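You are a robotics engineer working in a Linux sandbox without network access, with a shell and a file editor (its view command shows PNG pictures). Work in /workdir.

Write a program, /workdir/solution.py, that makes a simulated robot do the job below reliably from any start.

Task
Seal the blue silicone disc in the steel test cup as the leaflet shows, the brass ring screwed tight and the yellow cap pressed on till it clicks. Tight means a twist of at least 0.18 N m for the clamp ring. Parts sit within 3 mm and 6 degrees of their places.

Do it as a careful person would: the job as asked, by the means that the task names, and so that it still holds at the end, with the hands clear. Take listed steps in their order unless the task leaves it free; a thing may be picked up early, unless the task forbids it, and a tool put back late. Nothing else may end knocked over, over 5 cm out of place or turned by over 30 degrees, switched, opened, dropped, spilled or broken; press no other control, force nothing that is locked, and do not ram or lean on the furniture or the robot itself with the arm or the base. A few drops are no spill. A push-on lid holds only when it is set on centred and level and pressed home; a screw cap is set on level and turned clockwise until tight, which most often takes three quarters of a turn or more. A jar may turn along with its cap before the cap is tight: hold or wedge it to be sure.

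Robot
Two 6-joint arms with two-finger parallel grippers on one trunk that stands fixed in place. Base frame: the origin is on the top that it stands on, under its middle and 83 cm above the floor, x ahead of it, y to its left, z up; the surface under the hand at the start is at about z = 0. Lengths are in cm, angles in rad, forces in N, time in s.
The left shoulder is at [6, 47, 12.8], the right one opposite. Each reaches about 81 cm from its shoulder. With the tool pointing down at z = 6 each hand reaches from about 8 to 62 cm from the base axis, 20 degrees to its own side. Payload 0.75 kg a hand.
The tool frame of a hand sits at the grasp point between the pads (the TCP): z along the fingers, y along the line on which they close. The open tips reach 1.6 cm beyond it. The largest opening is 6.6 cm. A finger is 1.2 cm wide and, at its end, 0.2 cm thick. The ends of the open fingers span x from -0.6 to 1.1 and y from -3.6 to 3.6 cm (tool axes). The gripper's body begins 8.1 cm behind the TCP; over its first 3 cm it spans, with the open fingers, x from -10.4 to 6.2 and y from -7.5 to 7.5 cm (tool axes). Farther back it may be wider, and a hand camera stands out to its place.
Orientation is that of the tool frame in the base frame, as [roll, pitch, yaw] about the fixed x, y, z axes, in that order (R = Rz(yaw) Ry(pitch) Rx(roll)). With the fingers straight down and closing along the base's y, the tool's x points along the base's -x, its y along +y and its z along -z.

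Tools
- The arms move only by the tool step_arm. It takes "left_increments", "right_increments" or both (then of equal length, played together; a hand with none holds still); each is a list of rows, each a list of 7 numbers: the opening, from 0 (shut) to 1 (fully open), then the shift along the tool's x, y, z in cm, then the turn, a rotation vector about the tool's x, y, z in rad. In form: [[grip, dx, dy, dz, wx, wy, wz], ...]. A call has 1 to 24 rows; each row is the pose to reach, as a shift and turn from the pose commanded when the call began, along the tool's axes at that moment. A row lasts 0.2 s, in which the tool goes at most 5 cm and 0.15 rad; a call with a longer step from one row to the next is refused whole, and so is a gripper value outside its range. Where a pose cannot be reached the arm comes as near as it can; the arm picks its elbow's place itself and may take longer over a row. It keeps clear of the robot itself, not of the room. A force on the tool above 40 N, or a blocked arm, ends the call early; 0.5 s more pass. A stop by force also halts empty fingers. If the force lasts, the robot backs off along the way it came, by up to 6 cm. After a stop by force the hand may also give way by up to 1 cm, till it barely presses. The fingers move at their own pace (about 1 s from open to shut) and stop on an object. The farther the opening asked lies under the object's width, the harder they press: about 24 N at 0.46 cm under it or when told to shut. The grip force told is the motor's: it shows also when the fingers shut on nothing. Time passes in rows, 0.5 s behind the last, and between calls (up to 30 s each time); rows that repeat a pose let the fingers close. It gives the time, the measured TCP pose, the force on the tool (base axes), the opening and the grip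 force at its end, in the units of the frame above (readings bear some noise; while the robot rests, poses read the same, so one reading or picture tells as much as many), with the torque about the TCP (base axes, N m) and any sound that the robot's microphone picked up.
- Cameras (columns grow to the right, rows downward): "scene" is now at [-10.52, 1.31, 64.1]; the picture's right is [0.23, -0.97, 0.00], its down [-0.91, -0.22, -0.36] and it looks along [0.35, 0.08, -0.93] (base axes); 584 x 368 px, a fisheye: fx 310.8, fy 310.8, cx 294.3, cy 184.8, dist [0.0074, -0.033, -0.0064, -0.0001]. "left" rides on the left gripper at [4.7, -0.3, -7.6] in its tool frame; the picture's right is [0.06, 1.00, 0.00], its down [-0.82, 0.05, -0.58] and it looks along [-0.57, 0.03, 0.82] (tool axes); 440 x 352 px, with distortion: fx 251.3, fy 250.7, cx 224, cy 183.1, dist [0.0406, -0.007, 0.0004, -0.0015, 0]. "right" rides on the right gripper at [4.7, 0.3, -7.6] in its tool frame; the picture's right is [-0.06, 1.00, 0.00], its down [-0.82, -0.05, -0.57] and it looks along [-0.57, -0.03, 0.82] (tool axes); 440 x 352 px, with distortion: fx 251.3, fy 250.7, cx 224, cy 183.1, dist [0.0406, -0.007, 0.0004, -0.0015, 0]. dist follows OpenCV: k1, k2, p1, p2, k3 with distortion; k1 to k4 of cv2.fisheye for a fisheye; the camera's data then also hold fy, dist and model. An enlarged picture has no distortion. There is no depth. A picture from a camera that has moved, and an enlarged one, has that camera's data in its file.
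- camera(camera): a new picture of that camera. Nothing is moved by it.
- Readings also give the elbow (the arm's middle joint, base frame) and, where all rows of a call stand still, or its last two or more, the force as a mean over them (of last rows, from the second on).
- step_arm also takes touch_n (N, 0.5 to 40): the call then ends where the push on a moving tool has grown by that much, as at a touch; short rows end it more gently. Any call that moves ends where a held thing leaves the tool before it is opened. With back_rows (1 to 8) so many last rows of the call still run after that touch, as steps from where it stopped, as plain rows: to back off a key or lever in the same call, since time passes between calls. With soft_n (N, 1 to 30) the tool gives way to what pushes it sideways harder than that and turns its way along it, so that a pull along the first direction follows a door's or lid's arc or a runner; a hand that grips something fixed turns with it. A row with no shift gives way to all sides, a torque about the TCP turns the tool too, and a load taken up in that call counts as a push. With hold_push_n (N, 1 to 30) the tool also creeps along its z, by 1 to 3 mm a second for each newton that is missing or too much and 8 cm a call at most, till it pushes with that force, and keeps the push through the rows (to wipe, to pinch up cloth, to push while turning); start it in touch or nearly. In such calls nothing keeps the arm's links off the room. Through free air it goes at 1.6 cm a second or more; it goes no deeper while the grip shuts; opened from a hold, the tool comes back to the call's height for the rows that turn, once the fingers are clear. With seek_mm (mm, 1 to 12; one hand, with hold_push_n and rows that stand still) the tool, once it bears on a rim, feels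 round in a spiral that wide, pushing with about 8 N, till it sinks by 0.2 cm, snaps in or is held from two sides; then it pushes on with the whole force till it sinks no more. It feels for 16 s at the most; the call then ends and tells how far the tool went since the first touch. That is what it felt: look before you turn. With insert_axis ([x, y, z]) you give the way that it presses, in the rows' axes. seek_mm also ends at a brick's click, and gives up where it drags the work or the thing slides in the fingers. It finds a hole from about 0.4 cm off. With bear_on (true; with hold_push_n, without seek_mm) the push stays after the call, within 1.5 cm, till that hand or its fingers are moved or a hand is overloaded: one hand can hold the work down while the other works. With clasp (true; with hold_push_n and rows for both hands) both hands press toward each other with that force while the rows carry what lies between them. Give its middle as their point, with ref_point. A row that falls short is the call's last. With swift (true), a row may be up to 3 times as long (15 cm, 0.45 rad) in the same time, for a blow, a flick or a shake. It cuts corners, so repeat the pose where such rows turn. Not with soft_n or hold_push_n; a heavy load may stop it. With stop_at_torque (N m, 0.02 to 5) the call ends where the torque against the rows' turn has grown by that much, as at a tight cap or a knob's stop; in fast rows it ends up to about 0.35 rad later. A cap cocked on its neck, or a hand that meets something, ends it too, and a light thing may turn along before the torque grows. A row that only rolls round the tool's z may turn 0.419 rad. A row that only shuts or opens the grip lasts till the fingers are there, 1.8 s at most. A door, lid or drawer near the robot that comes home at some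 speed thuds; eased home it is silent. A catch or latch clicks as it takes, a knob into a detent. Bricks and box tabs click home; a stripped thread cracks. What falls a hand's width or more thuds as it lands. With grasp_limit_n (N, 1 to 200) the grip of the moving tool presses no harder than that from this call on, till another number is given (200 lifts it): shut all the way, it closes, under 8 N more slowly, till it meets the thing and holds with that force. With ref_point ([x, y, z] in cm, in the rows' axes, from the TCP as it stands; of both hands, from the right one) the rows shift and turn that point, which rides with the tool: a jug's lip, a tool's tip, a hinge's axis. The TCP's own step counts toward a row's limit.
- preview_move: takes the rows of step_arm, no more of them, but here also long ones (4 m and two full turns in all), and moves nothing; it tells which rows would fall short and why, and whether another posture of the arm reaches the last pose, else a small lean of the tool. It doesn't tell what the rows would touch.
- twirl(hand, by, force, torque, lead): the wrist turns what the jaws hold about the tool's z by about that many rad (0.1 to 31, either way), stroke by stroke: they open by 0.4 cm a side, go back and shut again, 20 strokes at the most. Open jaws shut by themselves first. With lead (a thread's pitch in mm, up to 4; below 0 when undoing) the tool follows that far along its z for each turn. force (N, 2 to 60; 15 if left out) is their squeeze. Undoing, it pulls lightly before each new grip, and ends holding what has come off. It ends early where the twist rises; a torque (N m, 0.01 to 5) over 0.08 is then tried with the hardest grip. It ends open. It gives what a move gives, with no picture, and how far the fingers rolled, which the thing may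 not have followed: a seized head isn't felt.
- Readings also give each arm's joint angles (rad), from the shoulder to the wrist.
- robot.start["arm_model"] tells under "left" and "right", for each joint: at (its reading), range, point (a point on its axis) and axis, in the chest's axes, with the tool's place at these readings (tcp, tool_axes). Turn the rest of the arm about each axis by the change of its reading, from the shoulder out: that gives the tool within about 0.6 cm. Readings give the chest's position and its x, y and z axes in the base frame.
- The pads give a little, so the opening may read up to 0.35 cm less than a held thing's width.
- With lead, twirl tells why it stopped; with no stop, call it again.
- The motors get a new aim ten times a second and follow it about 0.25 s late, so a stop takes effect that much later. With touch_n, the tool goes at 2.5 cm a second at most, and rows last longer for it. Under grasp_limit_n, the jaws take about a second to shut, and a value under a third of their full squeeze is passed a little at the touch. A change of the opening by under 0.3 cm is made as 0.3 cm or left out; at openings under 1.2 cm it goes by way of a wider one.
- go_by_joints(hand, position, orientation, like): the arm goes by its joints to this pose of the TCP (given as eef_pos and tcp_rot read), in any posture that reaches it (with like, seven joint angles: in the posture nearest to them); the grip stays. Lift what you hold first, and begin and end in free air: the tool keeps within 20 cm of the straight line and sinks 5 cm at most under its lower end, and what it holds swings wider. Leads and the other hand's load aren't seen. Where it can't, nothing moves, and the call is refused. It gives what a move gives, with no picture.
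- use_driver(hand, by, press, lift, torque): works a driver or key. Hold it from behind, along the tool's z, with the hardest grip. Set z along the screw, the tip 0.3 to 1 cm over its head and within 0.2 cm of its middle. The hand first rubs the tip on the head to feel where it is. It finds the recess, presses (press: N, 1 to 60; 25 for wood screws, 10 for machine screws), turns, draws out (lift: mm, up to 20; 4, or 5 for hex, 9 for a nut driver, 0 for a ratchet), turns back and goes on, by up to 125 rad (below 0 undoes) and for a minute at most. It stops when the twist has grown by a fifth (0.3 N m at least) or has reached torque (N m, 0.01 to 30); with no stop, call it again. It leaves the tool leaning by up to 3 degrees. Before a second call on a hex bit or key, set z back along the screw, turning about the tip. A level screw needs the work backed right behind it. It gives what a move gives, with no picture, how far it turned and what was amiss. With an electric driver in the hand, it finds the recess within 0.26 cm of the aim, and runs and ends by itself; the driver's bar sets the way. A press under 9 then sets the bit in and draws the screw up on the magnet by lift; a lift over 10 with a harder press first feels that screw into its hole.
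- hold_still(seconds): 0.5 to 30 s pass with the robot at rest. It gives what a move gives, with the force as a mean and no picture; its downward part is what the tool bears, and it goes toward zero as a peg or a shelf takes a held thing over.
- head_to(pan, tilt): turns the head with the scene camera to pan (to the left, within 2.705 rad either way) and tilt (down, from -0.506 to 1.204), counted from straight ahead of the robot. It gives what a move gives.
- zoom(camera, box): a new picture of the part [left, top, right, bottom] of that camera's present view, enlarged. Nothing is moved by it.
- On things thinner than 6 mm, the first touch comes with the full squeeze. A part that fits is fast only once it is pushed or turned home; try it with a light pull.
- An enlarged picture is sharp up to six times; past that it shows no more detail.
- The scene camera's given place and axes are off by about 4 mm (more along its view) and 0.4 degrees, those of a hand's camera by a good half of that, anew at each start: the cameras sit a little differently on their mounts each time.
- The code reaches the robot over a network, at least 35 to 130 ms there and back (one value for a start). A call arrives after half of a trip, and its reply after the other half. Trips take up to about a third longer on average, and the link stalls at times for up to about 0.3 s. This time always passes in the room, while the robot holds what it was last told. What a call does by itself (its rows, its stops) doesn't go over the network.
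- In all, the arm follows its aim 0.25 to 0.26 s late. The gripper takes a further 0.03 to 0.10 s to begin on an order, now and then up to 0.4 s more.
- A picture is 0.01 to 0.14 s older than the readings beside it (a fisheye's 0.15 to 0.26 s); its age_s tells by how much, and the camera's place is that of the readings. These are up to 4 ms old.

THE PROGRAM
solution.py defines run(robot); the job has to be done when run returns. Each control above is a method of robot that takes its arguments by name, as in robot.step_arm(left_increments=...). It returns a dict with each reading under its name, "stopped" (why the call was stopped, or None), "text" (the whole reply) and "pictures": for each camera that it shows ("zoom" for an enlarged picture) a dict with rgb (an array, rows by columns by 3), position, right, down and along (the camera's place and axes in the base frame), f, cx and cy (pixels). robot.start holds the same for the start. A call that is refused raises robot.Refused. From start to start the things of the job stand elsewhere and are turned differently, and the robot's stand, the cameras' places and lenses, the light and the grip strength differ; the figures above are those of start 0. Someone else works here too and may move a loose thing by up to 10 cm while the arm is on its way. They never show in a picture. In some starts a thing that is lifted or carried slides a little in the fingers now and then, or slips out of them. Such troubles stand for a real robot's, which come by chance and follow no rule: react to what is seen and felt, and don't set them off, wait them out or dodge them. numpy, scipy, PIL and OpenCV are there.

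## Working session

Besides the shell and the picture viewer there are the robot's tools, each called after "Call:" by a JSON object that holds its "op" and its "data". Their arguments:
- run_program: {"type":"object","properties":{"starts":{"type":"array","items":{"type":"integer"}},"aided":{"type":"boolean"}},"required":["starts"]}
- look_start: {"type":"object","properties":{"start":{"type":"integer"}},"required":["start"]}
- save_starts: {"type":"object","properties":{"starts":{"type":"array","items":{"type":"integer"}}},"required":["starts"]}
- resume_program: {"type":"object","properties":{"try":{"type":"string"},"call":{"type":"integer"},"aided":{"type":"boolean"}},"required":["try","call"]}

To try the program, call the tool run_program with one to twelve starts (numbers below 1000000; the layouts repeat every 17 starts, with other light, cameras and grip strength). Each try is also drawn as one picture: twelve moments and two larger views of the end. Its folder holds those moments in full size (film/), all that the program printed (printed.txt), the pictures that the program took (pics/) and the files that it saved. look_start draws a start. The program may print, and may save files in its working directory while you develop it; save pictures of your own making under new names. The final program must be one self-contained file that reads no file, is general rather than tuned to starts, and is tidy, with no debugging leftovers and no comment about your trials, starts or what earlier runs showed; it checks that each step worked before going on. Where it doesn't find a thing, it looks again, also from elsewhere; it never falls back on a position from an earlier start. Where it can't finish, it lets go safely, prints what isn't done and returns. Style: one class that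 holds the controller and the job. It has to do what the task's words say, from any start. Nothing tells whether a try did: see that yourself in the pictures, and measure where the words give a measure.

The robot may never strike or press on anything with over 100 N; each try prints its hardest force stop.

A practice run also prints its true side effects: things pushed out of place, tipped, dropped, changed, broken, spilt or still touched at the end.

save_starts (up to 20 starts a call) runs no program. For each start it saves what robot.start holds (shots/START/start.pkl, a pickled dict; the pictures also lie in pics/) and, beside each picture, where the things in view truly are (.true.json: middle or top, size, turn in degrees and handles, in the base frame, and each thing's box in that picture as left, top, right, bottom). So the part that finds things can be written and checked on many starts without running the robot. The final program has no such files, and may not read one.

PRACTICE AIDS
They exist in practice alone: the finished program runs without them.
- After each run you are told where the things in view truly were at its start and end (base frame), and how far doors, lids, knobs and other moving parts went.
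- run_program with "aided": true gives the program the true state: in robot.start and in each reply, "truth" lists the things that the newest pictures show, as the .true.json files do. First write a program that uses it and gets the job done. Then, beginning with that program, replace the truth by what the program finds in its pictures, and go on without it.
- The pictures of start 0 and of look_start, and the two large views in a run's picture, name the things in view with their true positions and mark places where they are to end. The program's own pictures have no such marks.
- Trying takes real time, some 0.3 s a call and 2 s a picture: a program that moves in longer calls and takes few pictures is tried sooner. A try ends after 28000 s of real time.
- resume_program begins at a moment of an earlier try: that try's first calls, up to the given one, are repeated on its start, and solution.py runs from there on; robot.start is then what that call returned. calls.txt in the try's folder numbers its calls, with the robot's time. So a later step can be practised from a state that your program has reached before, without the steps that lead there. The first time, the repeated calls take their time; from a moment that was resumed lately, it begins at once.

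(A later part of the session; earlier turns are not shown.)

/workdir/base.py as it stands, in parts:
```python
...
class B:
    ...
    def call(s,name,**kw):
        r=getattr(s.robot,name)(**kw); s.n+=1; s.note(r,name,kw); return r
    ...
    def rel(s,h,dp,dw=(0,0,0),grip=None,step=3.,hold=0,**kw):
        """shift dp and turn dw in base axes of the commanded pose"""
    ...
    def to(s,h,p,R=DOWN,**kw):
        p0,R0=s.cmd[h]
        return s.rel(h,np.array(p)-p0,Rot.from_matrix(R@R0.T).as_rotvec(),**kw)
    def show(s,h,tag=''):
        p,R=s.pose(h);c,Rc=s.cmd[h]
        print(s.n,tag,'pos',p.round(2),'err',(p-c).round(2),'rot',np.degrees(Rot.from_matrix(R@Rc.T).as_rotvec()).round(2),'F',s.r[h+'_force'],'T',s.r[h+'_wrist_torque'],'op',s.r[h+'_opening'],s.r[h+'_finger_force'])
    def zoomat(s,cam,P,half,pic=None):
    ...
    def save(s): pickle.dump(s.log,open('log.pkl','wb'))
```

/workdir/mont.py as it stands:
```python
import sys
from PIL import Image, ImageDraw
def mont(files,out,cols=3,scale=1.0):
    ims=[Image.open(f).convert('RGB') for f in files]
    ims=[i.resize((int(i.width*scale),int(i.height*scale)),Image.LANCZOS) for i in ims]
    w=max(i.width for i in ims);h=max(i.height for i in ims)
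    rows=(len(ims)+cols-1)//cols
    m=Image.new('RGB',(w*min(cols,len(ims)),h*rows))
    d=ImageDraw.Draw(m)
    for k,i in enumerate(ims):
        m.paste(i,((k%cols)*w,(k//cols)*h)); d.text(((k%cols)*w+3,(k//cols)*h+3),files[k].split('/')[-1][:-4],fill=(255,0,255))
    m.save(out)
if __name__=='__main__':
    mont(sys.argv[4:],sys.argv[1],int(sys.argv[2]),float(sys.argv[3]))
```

```bash
cd /workdir; cut -c1-200 runs/003_start12/printed.txt | head -75; ls runs/003_start12 runs/003_start12/pics | head -40; P=runs/003_start12/pics; python3 mont.py pics/a.png 5 0.8 $(ls $P/0*.png | grep -v 000_ | grep -v scene)
```

```text
3  pos [31.18 11.69 12.29] err [ 0.28 -0.01  0.59] rot [-0.61 -0.4  -0.09] F [0.8, -1.4, 4.3] T [0.04, 0.09, -0.12] op 6.59 0.1
time: 4.9
left_eef_pos: [31.18, 11.69, 12.29]
left_tcp_rot: [-3.131, 0.007, 3.14]
left_force: [0.8, -1.4, 4.3]
left_wrist_torque: [0.04, 0.09, -0.12]
left_opening: 6.59
left_finger_force: 0.1
left_joint angles: [0.951, 0.284, 0.0, 1.545, 0.002, 1.302, 0.948]
left_elbow: [14.21, 35.5, 39.9]
right_eef_pos: [25.06, -29.74, 24.92]
right_tcp_rot: [3.14, 0.002, 3.142]
right_force: [4.4, 6.1, 2.5]
right_wrist_torque: [0.06, -0.09, -0.09]
right_opening: 6.59
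right_finger_force: 0.0
right_joint angles: [0.737, -0.337, 0.0, 1.847, 0.0, 1.628, 0.735]
right_elbow: [2.78, -49.9, 43.12]
left joints allow a turn about the tool's z of: [4.014, -2.094]
chest position: [-0.01, -0.01, 12.8]
chest axes: [[1.0, 0.0, 0.0], [0.0, 1.0, 0.0], [0.0, 0.0, 1.0]]
head pan, tilt: [0.0, 1.1]
6  pos [31.18 11.54  6.31] err [ 0.28 -0.16  0.61] rot [-0.61 -0.52 -0.04] F [0.8, -2.2, 3.1] T [0.02, 0.11, -0.01] op 6.59 0.2
12  pos [23.8  11.35 11.31] err [ 0.4  -0.35 -0.39] rot [ 0.38 -0.   -0.21] F [5.3, -8.4, 0.4] T [0.08, 0.11, -0.06] op 6.59 0.0
15  pos [23.78 11.42  6.33] err [ 0.38 -0.28  0.63] rot [-0.61 -0.57 -0.21] F [1.1, -1.1, 3.5] T [0.06, 0.07, -0.03] op 6.59 0.0
21  pos [26.68 -2.5  14.39] err [ 0.08  0.2  -0.01] rot [ 0.43 -0.17 -0.21] F [-5.6, 14.6, -4.6] T [-0.06, 0.03, -0.08] op 6.59 0.1
24  pos [26.81 -2.8   9.06] err [ 0.21 -0.1   0.66] rot [-0.32 -0.52 -0.09] F [2.0, -3.6, 3.4] T [0.07, 0.09, -0.12] op 6.59 0.0
31 ax0 1 pos [26.76 -2.72 10.01] err [-0.04 -0.02  0.01] rot [ 0.09 -0.29 -0.09] F [0.4, -1.1, 1.9] T [0.0, 0.08, 0.06] op 6.59 0.1
32 ax0 1 pos [26.74 -2.66 10.07] err [-0.26  0.04  0.07] rot [ 0.38 -0.17 -0.09] F [-7.0, 14.5, -1.9] T [-0.13, 0.0, 0.06] op 6.59 0.1
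33 ax0 1 pos [26.92 -2.68 10.02] err [-0.28  0.02  0.02] rot [ 0.38 -0.17 -0.21] F [-6.2, 13.8, -2.2] T [-0.11, -0.02, 0.12] op 6.59 0.0
34 ax0 1 pos [27.1  -2.69 10.03] err [-0.3   0.01  0.03] rot [ 0.38 -0.17 -0.21] F [-6.5, 11.3, -1.4] T [-0.05, 0.04, 0.09] op 6.59 0.0
35 ax0 1 pos [27.29 -2.69  9.94] err [-0.31  0.01 -0.06] rot [ 0.38 -0.17 -0.21] F [-7.2, 13.6, -2.8] T [-0.11, -0.01, 0.08] op 6.59 0.2
36 ax0 1 pos [27.48 -2.7  10.03] err [-0.32  0.    0.03] rot [ 0.38 -0.17 -0.21] F [-7.1, 12.5, -1.9] T [-0.07, -0.01, 0.1] op 6.59 0.0
37 ax0 -1 pos [27.53 -2.68 10.03] err [-0.07  0.02  0.03] rot [ 0.38 -0.17 -0.21] F [-1.7, 3.0, 0.7] T [0.1, 0.08, 0.07] op 6.59 0.1
38 ax0 -1 pos [27.54 -2.76 10.02] err [ 0.14 -0.06  0.02] rot [ 0.21 -0.29 -0.21] F [2.8, -6.6, 1.8] T [0.07, 0.08, -0.01] op 6.59 0.2
39 ax0 -1 pos [27.5  -2.66  9.68] err [ 0.3   0.04 -0.32] rot [ 0.49 -0.17 -0.21] F [5.6, -10.9, 2.0] T [0.08, 0.08, -0.08] op 6.59 0.1
40 ax0 -1 pos [27.4  -2.56  9.44] err [ 0.4   0.14 -0.56] rot [ 0.72 -0.12 -0.09] F [6.7, -12.8, 1.7] T [0.09, 0.09, -0.12] op 6.59 0.1
41 ax0 -1 pos [27.17 -2.59  9.3 ] err [ 0.37  0.11 -0.7 ] rot [ 0.89 -0.   -0.09] F [6.7, -15.0, 1.7] T [0.09, 0.07, -0.13] op 6.59 0.1
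42 ax0 -1 pos [27.02 -2.61  9.22] err [ 0.42  0.09 -0.78] rot [ 1.01 -0.   -0.09] F [6.3, -15.9, 1.3] T [0.09, 0.09, -0.1] op 6.59 0.2
43 ax0 1 pos [26.99 -2.6   9.2 ] err [ 0.19  0.1  -0.8 ] rot [ 1.01 -0.   -0.09] F [-0.3, -0.2, -2.5] T [-0.13, 0.03, -0.04] op 6.59 0.0
44 ax0 1 pos [26.98 -2.56  9.24] err [-0.02  0.14 -0.76] rot [ 1.12  0.11 -0.09] F [-3.2, 8.0, -4.3] T [-0.15, -0.01, -0.01] op 6.59 0.0
45 ax0 1 pos [26.99 -2.59  9.41] err [-0.21  0.11 -0.59] rot [ 1.01 -0.   -0.09] F [-2.9, 8.6, -3.6] T [-0.12, 0.03, 0.09] op 6.59 0.1
46 ax0 1 pos [27.05 -2.67  9.56] err [-0.35  0.03 -0.44] rot [ 0.78 -0.12 -0.09] F [-5.3, 11.2, -3.5] T [-0.13, -0.04, 0.06] op 6.59 0.0
47 ax0 1 pos [27.26 -2.8  10.02] err [-0.34 -0.1   0.02] rot [ 0.38 -0.34 -0.09] F [-6.8, 15.5, -3.5] T [-0.09, 0.0, 0.1] op 6.59 0.0
48 ax0 1 pos [27.45 -2.75 10.02] err [-0.35 -0.05  0.02] rot [ 0.38 -0.34 -0.2 ] F [-6.6, 13.7, -2.9] T [-0.11, -0.03, 0.1] op 6.59 0.0
49 ax1 1 pos [27.53 -2.72 10.01] err [-0.27 -0.22  0.01] rot [ 0.32 -0.29 -0.21] F [-0.3, 1.3, 1.2] T [0.12, 0.06, 0.09] op 6.59 0.0
50 ax1 1 pos [27.55 -2.64  9.65] err [-0.25 -0.34 -0.35] rot [ 0.49 -0.17 -0.21] F [4.0, -11.2, 3.2] T [0.11, 0.07, 0.08] op 6.59 0.0
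51 ax1 1 pos [27.62 -2.41  9.29] err [-0.18 -0.31 -0.71] rot [ 0.89 -0.   -0.21] F [6.2, -15.1, 2.4] T [0.1, 0.08, 0.11] op 6.59 0.1
52 ax1 1 pos [27.62 -2.17  9.04] err [-0.18 -0.27 -0.96] rot [ 1.12  0.11 -0.21] F [6.7, -16.3, 0.1] T [0.09, 0.07, 0.08] op 6.59 0.1
53 ax1 1 pos [27.59 -1.97  9.07] err [-0.21 -0.27 -0.93] rot [ 1.01 -0.   -0.21] F [7.4, -16.8, 0.6] T [0.08, 0.06, 0.08] op 6.59 0.1
54 ax1 1 pos [27.64 -1.77  9.09] err [-0.16 -0.27 -0.91] rot [ 1.12 -0.   -0.21] F [5.9, -16.1, 0.3] T [0.07, 0.07, 0.12] op 6.59 0.0
55 ax1 -1 pos [27.64 -1.74  9.05] err [-0.16 -0.04 -0.95] rot [ 1.12  0.11 -0.21] F [2.8, -7.2, -1.1] T [-0.03, -0.04, 0.07] op 6.59 0.1
56 ax1 -1 pos [27.68 -1.81  9.54] err [-0.12  0.09 -0.46] rot [ 0.89 -0.   -0.21] F [-4.6, 9.2, -2.9] T [-0.11, -0.03, 0.0] op 6.59 0.0
57 ax1 -1 pos [27.77 -1.99  9.97] err [-0.03  0.11 -0.03] rot [ 0.49 -0.23 -0.2 ] F [-5.4, 13.1, -3.3] T [-0.09, -0.05, 0.01] op 6.59 0.1
58 ax1 -1 pos [27.87 -2.19 10.05] err [0.07 0.11 0.05] rot [ 0.38 -0.29 -0.2 ] F [-6.1, 14.2, -2.9] T [-0.15, -0.02, -0.04] op 6.59 0.0
59 ax1 -1 pos [27.94 -2.35 10.01] err [0.14 0.15 0.01] rot [ 0.38 -0.29 -0.2 ] F [-7.3, 14.5, -2.6] T [-0.11, -0.01, -0.08] op 6.59 0.0
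60 ax1 -1 pos [28.  -2.5 10. ] err [0.2 0.2 0. ] rot [ 0.38 -0.29 -0.2 ] F [-6.7, 15.4, -2.8] T [-0.11, -0.04, -0.08] op 6.59 0.1
61 ax1 1 pos [28.03 -2.58  9.94] err [ 0.23 -0.08 -0.06] rot [ 0.21 -0.29 -0.21] F [4.0, -8.1, 2.0] T [0.1, 0.0, -0.05] op 6.59 0.1
62 ax1 1 pos [27.93 -2.4   9.59] err [ 0.13 -0.1  -0.41] rot [ 0.61 -0.12 -0.21] F [4.9, -11.1, 2.5] T [0.11, 0.04, -0.01] op 6.59 0.1
63 ax1 1 pos [27.84 -2.23  9.13] err [ 0.04 -0.13 -0.87] rot [ 1.07 -0.   -0.21] F [7.5, -16.4, 1.2] T [0.12, 0.07, 0.05] op 6.59 0.1
64 ax1 1 pos [27.77 -2.05  9.05] err [-0.03 -0.15 -0.95] rot [ 1.07  0.11 -0.21] F [7.5, -16.8, 1.4] T [0.08, 0.06, 0.03] op 6.59 0.0
65 ax1 1 pos [27.72 -1.92  9.1 ] err [-0.08 -0.22 -0.9 ] rot [ 1.07  0.11 -0.21] F [6.5, -15.9, 1.6] T [0.09, 0.04, 0.08] op 6.59 0.0
66 ax1 1 pos [27.66 -1.76  9.06] err [-0.14 -0.26 -0.94] rot [ 1.07 -0.   -0.21] F [7.2, -16.6, 1.2] T [0.1, 0.06, 0.13] op 6.59 0.1
67 ax2 1 pos [27.71 -1.6   9.16] err [-0.09 -0.1  -1.04] rot [ 1.18  0.11 -0.21] F [3.4, -8.5, -3.0] T [-0.09, -0.05, 0.07] op 6.59 0.0
68 ax2 1 pos [27.68 -1.54  9.18] err [-0.12 -0.04 -1.22] rot [ 1.41  0.17 -0.21] F [2.4, -7.3, -3.0] T [-0.1, -0.03, 0.08] op 6.59 0.1
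69 ax2 1 pos [27.64 -1.45  9.31] err [-0.16  0.05 -1.29] rot [ 1.47  0.17 -0.21] F [2.3, -4.2, -2.9] T [-0.11, -0.04, 0.09] op 6.59 0.1
70 ax2 1 pos [27.64 -1.43  9.58] err [-0.16  0.07 -1.22] rot [ 1.58  0.28 -0.21] F [-1.7, 2.1, -5.1] T [-0.11, -0.08, 0.05] op 6.59 0.1
71 ax2 1 pos [27.66 -1.45  9.77] err [-0.14  0.05 -1.23] rot [ 1.58  0.29 -0.1 ] F [-1.1, 2.5, -4.6] T [-0.11, -0.06, 0.1] op 6.59 0.1
72 ax2 1 pos [27.65 -1.4   9.81] err [-0.15  0.1  -1.39] rot [ 1.7   0.29 -0.1 ] F [0.3, -1.8, -4.1] T [-0.11, -0.01, 0.03] op 6.59 0.0
73 ax2 -1 pos [27.64 -1.41  9.86] err [-0.16  0.09 -1.14] rot [ 1.58  0.29 -0.1 ] F [2.2, -2.5, -1.8] T [0.06, 0.03, 0.0] op 6.59 0.1
74 ax2 -1 pos [27.73 -1.58  9.87] err [-0.07 -0.08 -0.93] rot [ 1.18  0.11 -0.09] F [4.9, -12.8, 0.3] T [0.08, 0.01, 0.08] op 6.59 0.1
75 ax2 -1 pos [27.74 -1.59  9.89] err [-0.06 -0.09 -0.71] rot [ 1.12  0.11 -0.09] F [3.5, -9.2, 0.9] T [0.11, 0.09, 0.05] op 6.59 0.0
76 ax2 -1 pos [27.79 -1.72  9.9 ] err [-0.01 -0.22 -0.5 ] rot [ 0.78 -0.12 -0.09] F [4.4, -13.0, 1.7] T [0.14, 0.09, 0.09] op 6.59 0.0
77 ax2 -1 pos [27.81 -1.7   9.72] err [ 0.01 -0.2  -0.48] rot [ 0.72 -0.12 -0.09] F [6.0, -12.0, 0.8] T [0.11, 0.04, 0.05] op 6.59 0.0
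78 ax2 -1 pos [27.81 -1.71  9.51] err [ 0.01 -0.21 -0.49] rot [ 0.61 -0.17 -0.09] F [4.7, -11.4, 2.8] T [0.11, 0.08, 0.06] op 6.59 0.1
runs/003_start12:
calls.txt
film
film.png
log.pkl
pics
printed.txt
solution.py

runs/003_start12/pics:
000_left.json
000_left.png
000_right.json
000_right.png
000_scene.json
000_scene.png
004_left.json
004_left.png
006_zoom.json
006_zoom.png
008_left.json
008_left.png
009_zoom.json
009_zoom.png
010_scene.json
010_scene.png
011_zoom.json
011_zoom.png
014_left.json
014_left.png
015_zoom.json
015_zoom.png
017_left.json
017_left.png
018_zoom.json
018_zoom.png
019_scene.json
019_scene.png
020_zoom.json
020_zoom.png
```

View /workdir/pics/a.png

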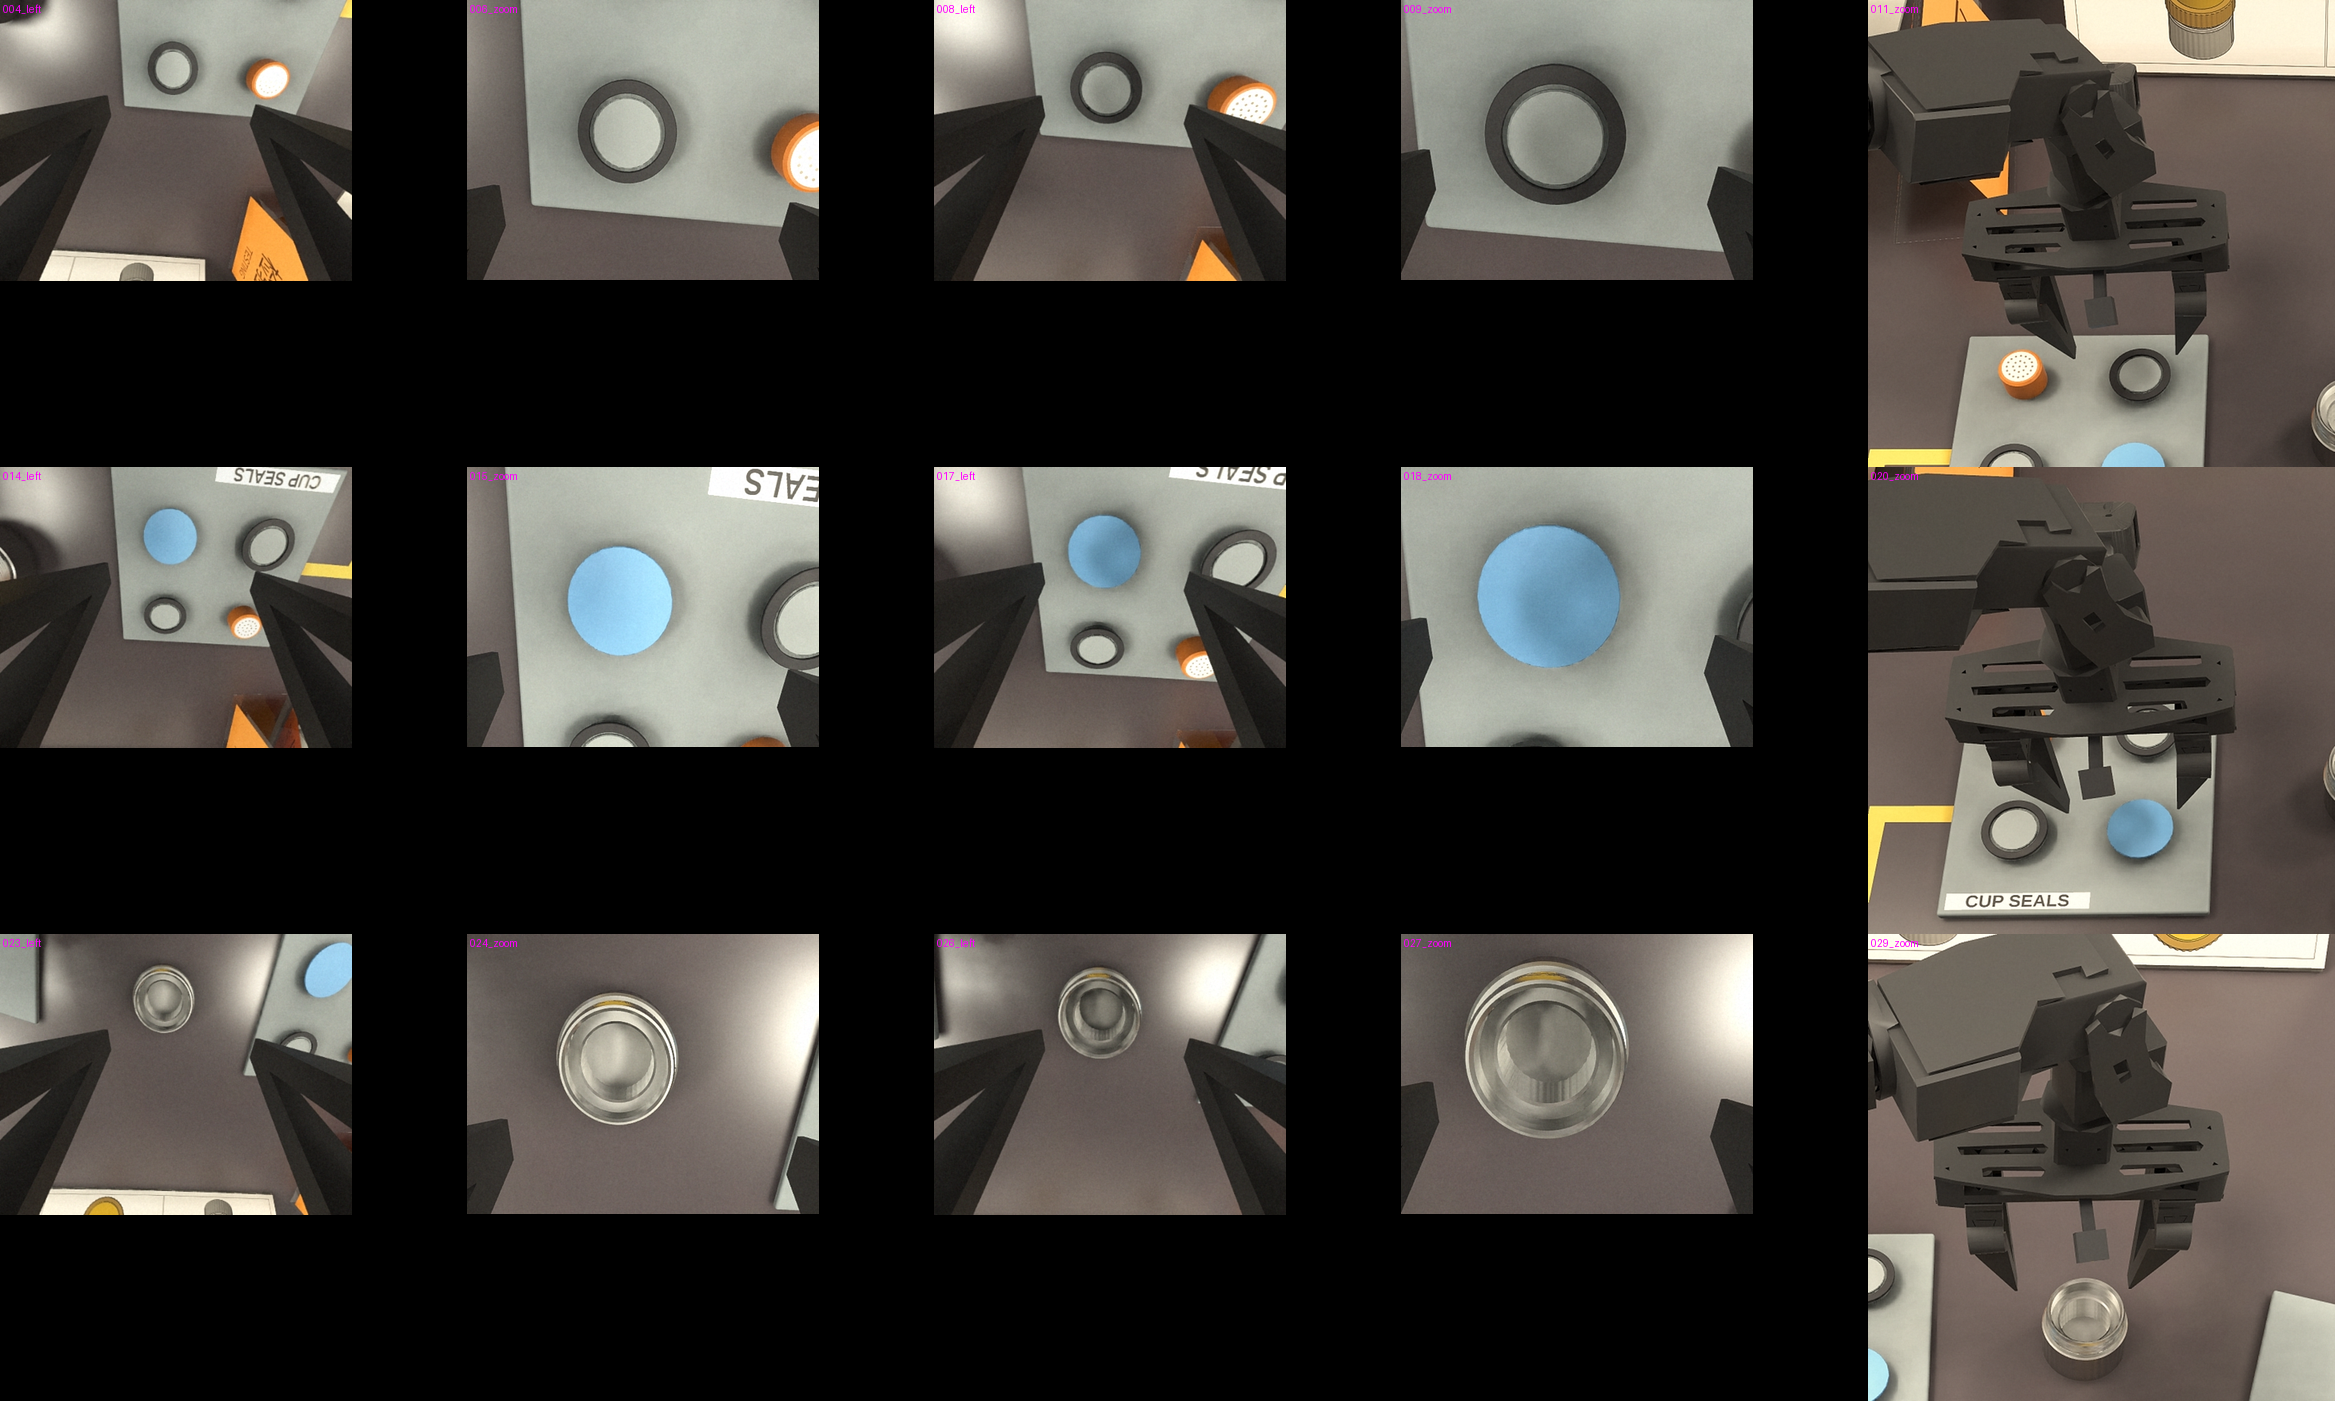

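```bash
cd /workdir; cat > kin.py <<'E'
import numpy as np, pickle
from scipy.spatial.transform import Rotation as Rot
J=[0,1,3,4,5,6]
class Kin:
    def __init__(s,m,chest=(0,0,12.8)):
        s.at=np.array(m['at'])[J]; s.pt=np.array(m['point'])[J]+chest; s.ax=np.array(m['axis'])[J]
        s.ax/=np.linalg.norm(s.ax,axis=1)[:,None]
        s.tcp=np.array(m['tcp'])+chest; s.R=Rot.from_matrix(np.array(m['tool_axes']).T).as_matrix(); s.rng=np.array(m['range'])[J]
    def fk(s,q,full=False):
        R=np.eye(3);t=np.zeros(3);A=[];P=[]
        for i in range(6):
            A.append(R@s.ax[i]);P.append(R@s.pt[i]+t)
            Ri=Rot.from_rotvec(s.ax[i]*(q[i]-s.at[i])).as_matrix()
            t=R@(s.pt[i]-Ri@s.pt[i])+t; R=R@Ri
        p=R@s.tcp+t;R=R@s.R
        if full:
            A=np.array(A);P=np.array(P)
            return p,R,np.vstack([np.cross(A,p-P).T,A.T]),A,P
        return p,R
    def ik(s,p,R,q):
        q=np.array(q,float)
        for _ in range(30):
            p0,R0,Jm,_,_=s.fk(q,True)
            e=np.r_[p-p0,Rot.from_matrix(R@R0.T).as_rotvec()]
            d=np.linalg.lstsq(Jm,e,rcond=None)[0]; q+=d*min(1,0.3/max(1e-9,abs(d).max()))
            if abs(d).max()<1e-7:break
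        return q
E
cat > a1.py <<'E'
from kin import *
import sys
np.set_printoptions(suppress=True,linewidth=200,precision=1)
L=pickle.load(open(sys.argv[1]+'/log.pkl','rb')); h=sys.argv[2]
K=Kin(L[0]['r']['arm_model'][h])
qp=None
for e in L:
    if e['name'] not in('step_arm','start','hold_still'): continue
    r=e['r']; q=np.array(r[h+'_joint angles'])[J]
    p,R=K.fk(q); pm=np.array(r[h+'_eef_pos']);Rm=Rot.from_euler('xyz',r[h+'_tcp_rot']).as_matrix()
    qm=K.ik(pm,Rm,q); qc=K.ik(*e['cmd'][h],q)
    if qp is None: qp=qc;qq=qm
    print(e['n'],r['time'],'fk',((pm-p)*10),'dcmd',(qc-qp)*1e3,'dq',(qm-qq)*1e3,'err',(qm-qc)*1e3); qp=qc;qq=qm
E
python3 a1.py runs/003_start12 left
```

```text
0 0.0 fk [-0.1 -0.1 -0.1] dcmd [0. 0. 0. 0. 0. 0.] dq [0. 0. 0. 0. 0. 0.] err [0. 0. 0. 0. 0. 0.]
2 3.2 fk [-0.3 -0.1 -0.1] dcmd [ 0. -0.  0.  0.  0.  0.] dq [-0.1 -0.3  0.5 -0.  -0.1 -0.1] err [-0.1 -0.3  0.5 -0.  -0.1 -0.1]
3 4.9 fk [ 0.2 -0.1 -0.1] dcmd [  54.3    9.3  406.    -2.7 -437.5   59.3] dq [  49.     1.8  397.    -2.3 -433.6   52.3] err [-5.4 -7.9 -8.6  0.5  3.8 -7.1]
6 6.3 fk [-0.3 -0.   0.3] dcmd [  -0.    70.6  105.2    0.1 -175.7   -0.1] dq [   2.8   70.4  104.2   -1.8 -175.7    4.3] err [-2.6 -8.1 -9.5 -1.3  3.8 -2.7]
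11 8.0 fk [-0.1 -0.4  0. ] dcmd [   0.   -70.6 -105.2   -0.1  175.7    0.1] dq [ -0.1 -39.6 -93.8   0.9 168.6   0.7] err [-2.7 22.9  1.8 -0.4 -3.4 -2.1]
12 9.3 fk [0.1 0.4 0. ] dcmd [ 156.4 -121.   174.4    0.1  -53.6  156.3] dq [ 155.4 -120.8  154.2   -2.6  -48.9  152.2] err [ -3.6  23.  -18.4  -3.1   1.3  -6.2]
15 10.7 fk [ 0.3  0.3 -0.5] dcmd [   0.    80.1  103.9    0.1 -184.    -0.2] dq [   0.3   51.3  107.1   -1.6 -178.2    1.3] err [ -3.4  -5.8 -15.1  -4.8   7.   -4.7]
20 12.3 fk [ 0.3 -0.3  0.6] dcmd [  -0.   -80.1 -103.9   -0.1  184.     0.2] dq [  1.6 -58.5 -74.8  -1.7 166.2   1.7] err [ -1.8  15.7  13.9  -6.4 -10.8  -3.2]
21 14.0 fk [-0.6 -0.1 -0.2] dcmd [  65.   530.6 -942.4   -0.   411.8   65.4] dq [  66.1  512.7 -952.     0.7  426.3   63.8] err [-0.7 -2.2  4.4 -5.7  3.7 -4.7]
24 15.3 fk [-0.5 -0.3 -0.5] dcmd [  -0.     4.7  191.9    0.  -196.6   -0.2] dq [   0.1    3.7  171.2   -0.5 -189.4    3. ] err [ -0.6  -3.2 -16.4  -6.2  10.9  -1.6]
29 17.0 fk [ 0.4 -0.1 -0. ] dcmd [   0.    -4.7 -191.9   -0.   196.6    0.2] dq [   0.4   -2.  -158.6   -0.1  179.1    0.5] err [-0.2 -0.5 17.  -6.3 -6.6 -1.2]
30 18.1 fk [ 0.3  0.1 -0.2] dcmd [  -0.    -2.1  150.6    0.  -148.5   -0.1] dq [  -0.3    3.   123.     1.1 -136.4   -0.6] err [ -0.4   4.6 -10.6  -5.2   5.5  -1.7]
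31 19.0 fk [ 0.4  0.1 -0.2] dcmd [-3.4  3.7 -6.7 -0.   3.  -3.4] dq [-0.2 -1.2  4.1 -0.  -2.9 -0.2] err [ 2.8 -0.3  0.3 -5.2 -0.4  1.5]
32 19.8 fk [-0.6 -0.2 -0.2] dcmd [-3.4  3.8 -6.8 -0.   3.  -3.4] dq [-0.1  2.  -5.6 -0.1  9.  -0.1] err [ 6.1 -2.1  1.5 -5.3  5.5  4.9]
33 20.7 fk [ 0.6 -0.3  1. ] dcmd [-3.4  3.9 -6.9 -0.   3.1 -3.4] dq [-2.9  4.4 -6.3 -0.   1.9 -4.9] err [ 6.6 -1.5  2.1 -5.3  4.3  3.3]
34 21.6 fk [-0.  -0.3  0. ] dcmd [-3.4  3.9 -7.1 -0.   3.2 -3.4] dq [-3.   3.9 -7.3 -0.   3.4 -3. ] err [ 7.  -1.6  1.8 -5.4  4.6  3.7]
35 22.4 fk [-0.  -0.  -0.2] dcmd [-3.4  4.  -7.2 -0.   3.2 -3.4] dq [-3.2  3.9 -4.1 -0.   0.2 -3.2] err [ 7.2 -1.6  4.9 -5.4  1.6  3.9]
36 23.3 fk [0.6 0.2 0.1] dcmd [-3.4  4.  -7.3 -0.   3.3 -3.4] dq [ -3.2   4.  -10.2  -0.    6.2  -3.2] err [ 7.4 -1.6  2.  -5.4  4.5  4.1]
37 24.2 fk [ 0.1 -0.   0.1] dcmd [ 3.4 -4.   7.3  0.  -3.3  3.4] dq [-1.   0.1 -0.1 -0.   0.1 -1. ] err [ 3.   2.5 -5.5 -5.4  7.8 -0.3]
38 25.0 fk [-0.3  0.3 -0.6] dcmd [ 3.4 -4.   7.2  0.  -3.2  3.4] dq [ 0.6  0.4 -0.3 -0.6 -3.6  0.7] err [  0.3   6.8 -13.   -6.    7.5  -3. ]
39 25.9 fk [ 0.  -0.3 -0.1] dcmd [ 3.4 -3.9  7.1  0.  -3.2  3.4] dq [ 0.   0.9  9.8 -0.2 -5.3  0.1] err [ -3.1  11.6 -10.3  -6.2   5.4  -6.4]
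40 26.7 fk [ 0.3  0.4 -0.1] dcmd [ 3.4 -3.9  6.9  0.  -3.1  3.4] dq [ 1.2 -1.7 11.2 -0.6 -5.4  3.3] err [-5.3 13.7 -6.  -6.8  3.1 -6.5]
41 27.6 fk [-0.  -0.5  0.3] dcmd [ 3.4 -3.8  6.8  0.  -3.   3.4] dq [ 3.9  0.9  3.1  0.7 -0.4  3.8] err [-4.9 18.4 -9.8 -6.1  5.7 -6.1]
42 28.4 fk [-0.6 -0.1 -0.2] dcmd [ 3.4 -3.7  6.7  0.  -3.   3.4] dq [ 3.   0.1  2.5 -0.7 -0.7  3. ] err [ -5.3  22.3 -14.   -6.9   8.   -6.4]
43 29.3 fk [0.3 0.  0.2] dcmd [-3.4  3.7 -6.7 -0.   3.  -3.4] dq [ 0.4 -0.9  2.4  0.  -1.4  0.4] err [-1.4 17.6 -4.9 -6.9  3.5 -2.6]
44 30.2 fk [ 0.3  0.1 -0. ] dcmd [-3.4  3.8 -6.8 -0.   3.  -3.4] dq [-0.5  0.4 -2.1  1.1  4.3 -0.6] err [ 1.5 14.2 -0.2 -5.8  4.8  0.2]
45 31.0 fk [ 0.4 -0.1 -0.3] dcmd [-3.4  3.9 -6.9 -0.   3.1 -3.4] dq [ 0.4 -1.6 -2.8 -1.1  1.8  0.5] err [ 5.3  8.8  4.  -6.9  3.5  4.1]
46 31.9 fk [ 0.5  0.2 -0.9] dcmd [-3.4  3.9 -7.1 -0.   3.2 -3.4] dq [-0.3 -0.1 -4.9 -0.3  0.5 -0.3] err [ 8.4  4.7  6.2 -7.1  0.8  7.2]
47 32.8 fk [-0.1 -0.1  0. ] dcmd [-3.4  4.  -7.2 -0.   3.2 -3.4] dq [ -2.3   0.8 -16.8  -1.    8.   -2.3] err [ 9.5  1.5 -3.4 -8.1  5.6  8.3]
48 33.6 fk [0.1 0.1 0.5] dcmd [-3.4  4.  -7.3 -0.   3.3 -3.4] dq [-3.6  1.4 -2.6 -0.   1.1 -5.6] err [ 9.3 -1.1  1.3 -8.1  3.4  6.1]
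49 34.5 fk [-0.1 -0.1  0.4] dcmd [-1.5 -9.2 16.6 -0.  -7.4 -1.5] dq [-2.1 -0.3  0.9  1.3 -1.1 -2.1] err [  8.7   7.8 -14.4  -6.8   9.8   5.4]
50 35.4 fk [-0.6 -0.2  0.1] dcmd [-1.5 -9.  16.3  0.  -7.2 -1.5] dq [-1.2  1.2  9.8  0.6 -7.5 -1.1] err [  9.   18.1 -20.9  -6.2   9.5   5.8]
51 36.2 fk [0.2 0.3 0.7] dcmd [-1.5 -8.8 15.9  0.  -7.1 -1.5] dq [-2.8 -0.4 12.8 -0.1 -4.8 -2.8] err [  7.7  26.5 -24.   -6.3  11.8   4.5]
52 37.1 fk [ 0.1  0.3 -0. ] dcmd [-1.5 -8.7 15.6  0.  -6.9 -1.5] dq [-1.9 -5.4 18.2  0.2 -8.3 -1.8] err [  7.4  29.8 -21.4  -6.1  10.3   4.2]
53 37.9 fk [-0.4  0.2 -0.5] dcmd [-1.5 -8.5 15.3  0.  -6.7 -1.5] dq [ -0.6 -11.9  20.5  -1.  -11.2  -0.4] err [  8.3  26.4 -16.1  -7.1   5.8   5.3]
54 38.8 fk [-0.  -0.2  0.1] dcmd [-1.5 -8.4 15.   0.  -6.6 -1.5] dq [-2.  -6.  10.2 -0.8 -2.4 -1.9] err [  7.8  28.8 -20.9  -8.   10.    4.9]
55 39.7 fk [ 0.  -0.1 -0.8] dcmd [  1.5   8.4 -15.   -0.    6.6   1.5] dq [-0.9 -0.3  2.   1.8 -0.8 -1.1] err [ 5.3 20.  -3.9 -6.2  2.6  2.3]
56 40.6 fk [-0.1  0.4 -0.6] dcmd [  1.5   8.5 -15.3  -0.    6.7   1.5] dq [ -0.1  -2.5 -11.9  -0.2  10.   -0.1] err [ 3.7  9.  -0.6 -6.4  5.9  0.6]
57 41.4 fk [ 0.1  0.1 -0.5] dcmd [  1.5   8.7 -15.6  -0.    6.9   1.5] dq [  0.1   0.4 -15.1  -0.8   6.7   0.1] err [ 2.3  0.6 -0.1 -7.2  5.7 -0.8]
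58 42.3 fk [0.1 0.4 0.1] dcmd [  1.5   8.8 -15.9  -0.    7.1   1.5] dq [ -0.2   8.4 -17.8  -0.1   7.2  -0.2] err [ 0.7  0.2 -2.  -7.3  5.8 -2.5]
59 43.2 fk [ 0.3  0.1 -0.3] dcmd [  1.5   9.  -16.3  -0.    7.2   1.5] dq [  0.    8.7 -14.4   0.    5.7  -0. ] err [-0.8 -0.1 -0.2 -7.3  4.2 -4. ]
60 44.0 fk [0.2 0.2 0.3] dcmd [  1.5   9.2 -16.6   0.    7.4   1.5] dq [  0.1   8.1 -14.4   0.    6.2   0.1] err [-2.2 -1.2  2.1 -7.3  3.  -5.4]
61 44.9 fk [-0.3  0.1 -0.3] dcmd [-1.5 -9.2 16.6 -0.  -7.4 -1.5] dq [-0.4  1.7 -1.1  1.2 -3.4 -0.4] err [ -1.1   9.7 -15.6  -6.    7.1  -4.4]
62 45.8 fk [-0.4 -0.1  0.4] dcmd [-1.5 -9.  16.3  0.  -7.2 -1.5] dq [ 0.4 -1.7 14.8 -0.1 -5.5  0.4] err [  0.8  17.1 -17.1  -6.1   8.9  -2.4]
63 46.6 fk [-0.4 -0.4  0.6] dcmd [-1.5 -8.8 15.9  0.  -7.1 -1.5] dq [ 0.8  0.1 15.2 -1.4 -7.2  0.9] err [  3.1  26.  -17.7  -7.6   8.7   0. ]
64 47.5 fk [-0.6  0.1 -0.3] dcmd [-1.5 -8.7 15.6  0.  -6.9 -1.5] dq [-0.8 -8.2 17.6  1.8 -8.5 -0.9] err [  3.8  26.5 -15.7  -5.8   7.1   0.6]
65 48.3 fk [-0.5  0.1 -0. ] dcmd [-1.5 -8.5 15.3  0.  -6.7 -1.5] dq [-0.1 -6.8 10.7 -0.  -3.8 -0.1] err [  5.2  28.2 -20.3  -5.8   9.9   2. ]
66 49.2 fk [-0.1 -0.5  0.4] dcmd [-1.5 -8.4 15.   0.  -6.6 -1.5] dq [ 0.5 -8.6 16.8 -1.8 -9.   0.7] err [  7.2  28.  -18.5  -7.6   7.5   4.3]
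67 50.1 fk [ 0.1  0.4 -0.2] dcmd [ 0.  -0.8 -5.3 -0.   6.1  0. ] dq [-2.4 -3.9  3.6  1.   2.9 -2.5] err [ 4.8 24.9 -9.6 -6.6  4.3  1.8]
68 50.9 fk [ 0.   0.5 -0. ] dcmd [ 0.  -0.7 -5.4 -0.   6.1  0. ] dq [ 0.3  0.6 -1.6 -0.7  5.1  0.4] err [ 5.1 26.2 -5.8 -7.3  3.3  2.1]
69 51.8 fk [0.1 0.4 0.2] dcmd [ 0.  -0.7 -5.5 -0.   6.2  0. ] dq [ 0.2 -4.3  3.4 -0.4  1.8  0.2] err [ 5.3 22.6  3.  -7.7 -1.   2.3]
70 52.7 fk [ 0.2  0.2 -0.3] dcmd [ 0.  -0.6 -5.6 -0.   6.2  0. ] dq [-0.5  0.5 -9.8  1.  12.  -0.7] err [ 4.7 23.7 -1.2 -6.7  4.8  1.6]
71 53.5 fk [ 0.2  0.6 -0.5] dcmd [ 0.  -0.6 -5.7 -0.   6.2  0. ] dq [-0.2  0.5 -7.3  0.1  6.8  1.7] err [ 4.5 24.8 -2.9 -6.7  5.3  3.3]
72 54.4 fk [ 0.4  0.3 -0.1] dcmd [ 0.  -0.5 -5.8 -0.   6.3  0. ] dq [ 0.1 -0.8  0.1 -0.8  2.5  0.1] err [ 4.6 24.5  3.  -7.5  1.5  3.4]
73 55.2 fk [ 0.2  0.6 -0.2] dcmd [-0.   0.5  5.8  0.  -6.3 -0. ] dq [-0.1 -1.7  1.3  0.8 -1.4 -0.1] err [ 4.6 22.3 -1.5 -6.7  6.4  3.3]
74 56.1 fk [-0.6  0.2 -0. ] dcmd [-0.   0.6  5.7  0.  -6.2 -0. ] dq [-0.3  1.8 -3.7  0.1 -5.7 -0.2] err [  4.3  23.6 -10.9  -6.6   6.9   3.1]
75 57.0 fk [-0.4 -0.3 -0.3] dcmd [-0.   0.6  5.6  0.  -6.2 -0. ] dq [-0.2 -0.3 -0.1  0.4 -0.5 -0.3] err [  4.   22.7 -16.6  -6.2  12.6   2.8]
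76 57.8 fk [-0.5 -0.3 -0.2] dcmd [-0.   0.7  5.5  0.  -6.2 -0. ] dq [ 0.6 -0.2 -0.1 -1.2 -6.8  0.7] err [  4.6  21.8 -22.1  -7.4  11.9   3.6]
77 58.7 fk [-0.4  0.1 -0.5] dcmd [-0.   0.7  5.4  0.  -6.1 -0. ] dq [-0.6 -0.7  7.2  0.4 -7.5 -0.6] err [  4.   20.4 -20.3  -7.   10.6   2.9]
78 59.6 fk [-0.4  0.1 -0.5] dcmd [-0.   0.8  5.3  0.  -6.1 -0. ] dq [ 0.1 -0.8  8.5 -0.1 -9.9  0.2] err [  4.1  18.8 -17.1  -7.1   6.8   3.1]
79 60.4 fk [-0.5  0.  -0.3] dcmd [ 0.  -0.8 -5.3 -0.   6.1  0. ] dq [ 0.4 -1.   5.1 -0.3 -1.   0.4] err [ 4.4 18.6 -6.7 -7.4 -0.3  3.5]
80 61.3 fk [-0.3 -0.1 -0.1] dcmd [ 0.  -0.7 -5.4 -0.   6.1  0. ] dq [-0.3  0.3 -1.1  0.2  5.3 -0.4] err [ 4.1 19.6 -2.5 -7.2 -1.1  3.1]
81 62.2 fk [-0.2 -0.  -0.4] dcmd [ 0.  -0.7 -5.5 -0.   6.2  0. ] dq [-0.3  0.7 -2.1 -0.1  9.  -0.3] err [ 3.8 21.   0.9 -7.3  1.8  2.8]
82 63.0 fk [-0.2 -0.  -0.1] dcmd [ 0.  -0.6 -5.6 -0.   6.2  0. ] dq [ 0.2  0.1 -1.1 -0.2  6.4  0.2] err [ 4.1 21.7  5.4 -7.5  2.   3. ]
83 63.9 fk [ 0.1 -0.2  0.4] dcmd [ 0.  -0.6 -5.7 -0.   6.2  0. ] dq [-0.6 -2.8 -1.7 -0.   4.5 -0.6] err [ 3.5 19.5  9.3 -7.5  0.3  2.4]
84 64.7 fk [-0.2 -0.2  0.7] dcmd [ 0.  -0.5 -5.8 -0.   6.3  0. ] dq [ 0.6  0.5 -4.   0.   3.4  0.5] err [ 4.1 20.6 11.  -7.5 -2.6  3. ]
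85 67.4 fk [ 0.1 -0.   0. ] dcmd [ 0.  0. -0.  0.  0.  0.] dq [-0.9 -1.9  0.1  0.8  0.  -0.9] err [ 3.2 18.6 11.2 -6.7 -2.6  2. ]
86 73.0 fk [ 0.1 -0.1  0.2] dcmd [-0.  0. -0. -0.  0. -0.] dq [-0.1 -0.1 -6.8  0.3  3.8 -0.1] err [ 3.1 18.5  4.3 -6.4  1.2  1.9]
```

```bash
cd /workdir; cat > e2.py <<'E'
def run(robot):
    b=B(robot)
    b.to('right',[25,-30,25])
    h='left'
    b.to(h,[26,0,10])
    for d in ([0,0,2],[0,0,-2],[0,2,0],[0,-2,0],[2,0,0],[-2,0,0]):
        b.rel(h,d); b.show(h,str(d))
        for t in (0.5,0.5,0.5,1,2,4,8):
            b.call('hold_still',seconds=t); b.show(h,f'  hold {t}')
    for d in ([0,0,2],[0,0,-2]):
        b.rel(h,d); b.show(h,str(d))
        for t in (1,1,3,8,20):
            b.rel(h,[0,0,0],hold=t); b.show(h,f'  rows {t}')
    b.save()
E
sed -i "s/'F',s.r\[h+'_force'\],'T',s.r\[h+'_wrist_torque'\],/'F',s.r[h+'_force'],/" base.py
cat base.py e2.py > solution.py
```

```text
(no output)
```

Call:
{"op": "run_program", "data": {"starts": [12]}}

```text
start 12: the program ran to its end; ended at 159 s after 62 calls; force stops 0; side effects: none; picture: runs/004_start12/film.png
truly, at the start (base frame, cm): test cup middle [26.6, -2.7, 2.2], turned -9.0 degrees; desiccant capsule middle [30.9, 19.7, 1.8], turned -89.0 degrees; flat gasket middle [23.4, 19.7, 1.7], turned -89.0 degrees; silicone disc middle [23.4, 11.7, 1.7], turned -89.0 degrees; flat gasket middle [30.9, 11.7, 1.7], turned -89.0 degrees; slip ring middle [18.1, -16.6, 2.0], turned -106.0 degrees; clamp ring middle [27.9, -27.3, 1.8], turned -119.0 degrees; dust cap middle [18.7, -3.8, 0.6], turned -39.0 degrees; parts board middle [26.4, 15.7, 0.9], turned -89.0 degrees; parts board middle [19.9, -21.3, 0.9], turned -106.0 degrees; table sign middle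 [54.0, 28.0, 5.5], turned -174.0 degrees; sealed pad case middle [32.2, -42.5, 1.6], turned -86.0 degrees; sealed button tin middle [23.5, -42.5, 1.7], turned -97.0 degrees; parts board middle [27.0, -42.5, 0.4], turned -90.0 degrees; leaflet middle [70.4, -1.5, 13.3], turned -92.0 degrees
truly, at the end (base frame, cm): test cup middle [26.6, -2.7, 2.2], turned -9.0 degrees; desiccant capsule middle [30.9, 19.7, 1.8], turned -89.0 degrees; flat gasket middle [23.4, 19.7, 1.7], turned -89.0 degrees; silicone disc middle [23.4, 11.7, 1.7], turned -89.0 degrees; flat gasket middle [30.9, 11.7, 1.7], turned -89.0 degrees; slip ring middle [18.1, -16.6, 2.0], turned -106.0 degrees; clamp ring middle [27.9, -27.3, 1.8], turned -119.0 degrees; dust cap middle [18.7, -3.8, 0.6], turned -39.0 degrees; parts board middle [26.4, 15.7, 0.9], turned -89.0 degrees; parts board middle [19.9, -21.3, 0.9], turned -106.0 degrees; sealed button tin middle [23.5, -42.5, 1.7], turned -97.0 degrees; sealed pad case middle [32.2, -42.5, 1.6], turned -86.0 degrees; parts board middle [27.0, -42.5, 0.4], turned -90.0 degrees; sixth island drawer middle [8.2, -16.0, -17.1], slid to 0.0 (shut 0.0, open 36.0); table sign middle [54.0, 28.0, 5.5], turned -174.0 degrees; leaflet middle [70.4, -1.5, 13.3], turned -92.0 degrees
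truly, parts that move: sixth island drawer slides from 0 (shut) to 360 (open) mm: 0 at the start, 0 to 0 on the way, 0 at the end
1.4] op 6.59 0.1
42   hold 8 pos [28.03  0.1   9.96] err [ 0.03  0.1  -0.04] rot [ 0.21 -0.11  0.21] F [-1.8, 4.7, 0.1] op 6.59 0.2
43 [-2, 0, 0] pos [ 2.634e+01 -2.000e-02  9.110e+00] err [ 0.34 -0.02 -0.89] rot [ 1.01  0.23 -0.09] F [5.6, -14.3, 0.2] op 6.59 0.1
44   hold 0.5 pos [2.632e+01 1.000e-02 9.110e+00] err [ 0.32  0.01 -0.89] rot [ 1.01  0.34 -0.09] F [6.0, -13.4, 0.1] op 6.59 0.1
45   hold 0.5 pos [2.631e+01 2.000e-02 9.120e+00] err [ 0.31  0.02 -0.88] rot [ 1.01  0.23 -0.09] F [6.7, -12.7, -0.2] op 6.59 0.0
46   hold 0.5 pos [2.63e+01 2.00e-02 9.13e+00] err [ 0.3   0.02 -0.87] rot [ 1.01  0.23 -0.09] F [5.7, -12.7, 0.7] op 6.59 0.0
47   hold 1 pos [26.3   0.03  9.14] err [ 0.3   0.03 -0.86] rot [ 1.01  0.23 -0.09] F [5.2, -10.9, -0.1] op 6.59 0.0
48   hold 2 pos [26.27  0.09  9.17] err [ 0.27  0.09 -0.83] rot [ 1.01  0.23 -0.09] F [4.6, -9.7, -0.1] op 6.59 0.1
49   hold 4 pos [26.25  0.1   9.22] err [ 0.25  0.1  -0.78] rot [ 0.89  0.23 -0.09] F [3.5, -7.8, -0.4] op 6.59 0.1
50   hold 8 pos [26.18  0.09  9.32] err [ 0.18  0.09 -0.68] rot [ 0.89  0.23 -0.09] F [3.0, -6.3, -0.2] op 6.59 0.2
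51 [0, 0, 2] pos [26.1   0.3  10.55] err [ 0.1   0.3  -1.45] rot [ 1.7   0.52 -0.04] F [0.6, 0.0, -5.1] op 6.59 0.1
52   rows 1 pos [26.09  0.31 10.6 ] err [ 0.09  0.31 -1.4 ] rot [ 1.7   0.52 -0.04] F [0.3, -1.2, -4.3] op 6.59 0.0
53   rows 1 pos [26.11  0.29 10.65] err [ 0.11  0.29 -1.35] rot [ 1.58  0.52 -0.04] F [0.6, 0.1, -3.8] op 6.59 0.0
54   rows 3 pos [26.1   0.29 10.71] err [ 0.1   0.29 -1.29] rot [ 1.58  0.52 -0.04] F [0.5, 0.1, -4.4] op 6.59 0.1
55   rows 8 pos [26.12  0.24 10.81] err [ 0.12  0.24 -1.19] rot [1.41 0.4  0.02] F [0.5, -1.3, -4.5] op 6.59 0.2
56   rows 20 pos [26.12  0.18 10.95] err [ 0.12  0.18 -1.05] rot [1.29 0.29 0.03] F [1.1, -0.9, -3.5] op 6.59 0.0
57 [0, 0, -2] pos [26.18  0.    9.81] err [ 0.18 -0.   -0.19] rot [ 0.32 -0.11  0.03] F [4.2, -8.3, 2.0] op 6.59 0.1
58   rows 1 pos [26.16  0.05  9.68] err [ 0.16  0.05 -0.32] rot [ 0.44 -0.   -0.03] F [3.8, -8.9, 2.3] op 6.59 0.2
59   rows 1 pos [26.15  0.06  9.67] err [ 0.15  0.06 -0.33] rot [ 0.44 -0.   -0.03] F [4.1, -7.6, 2.1] op 6.59 0.1
60   rows 3 pos [26.15  0.08  9.66] err [ 0.15  0.08 -0.34] rot [ 0.44 -0.   -0.03] F [2.9, -7.4, 1.3] op 6.59 0.0
61   rows 8 pos [26.13  0.09  9.65] err [ 0.13  0.09 -0.35] rot [ 0.55 -0.   -0.03] F [3.5, -6.3, 0.7] op 6.59 0.1
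62   rows 20 pos [26.12  0.12  9.62] err [ 0.12  0.12 -0.38] rot [ 0.55 -0.   -0.03] F [2.5, -5.1, 0.2] op 6.59 0.0
```

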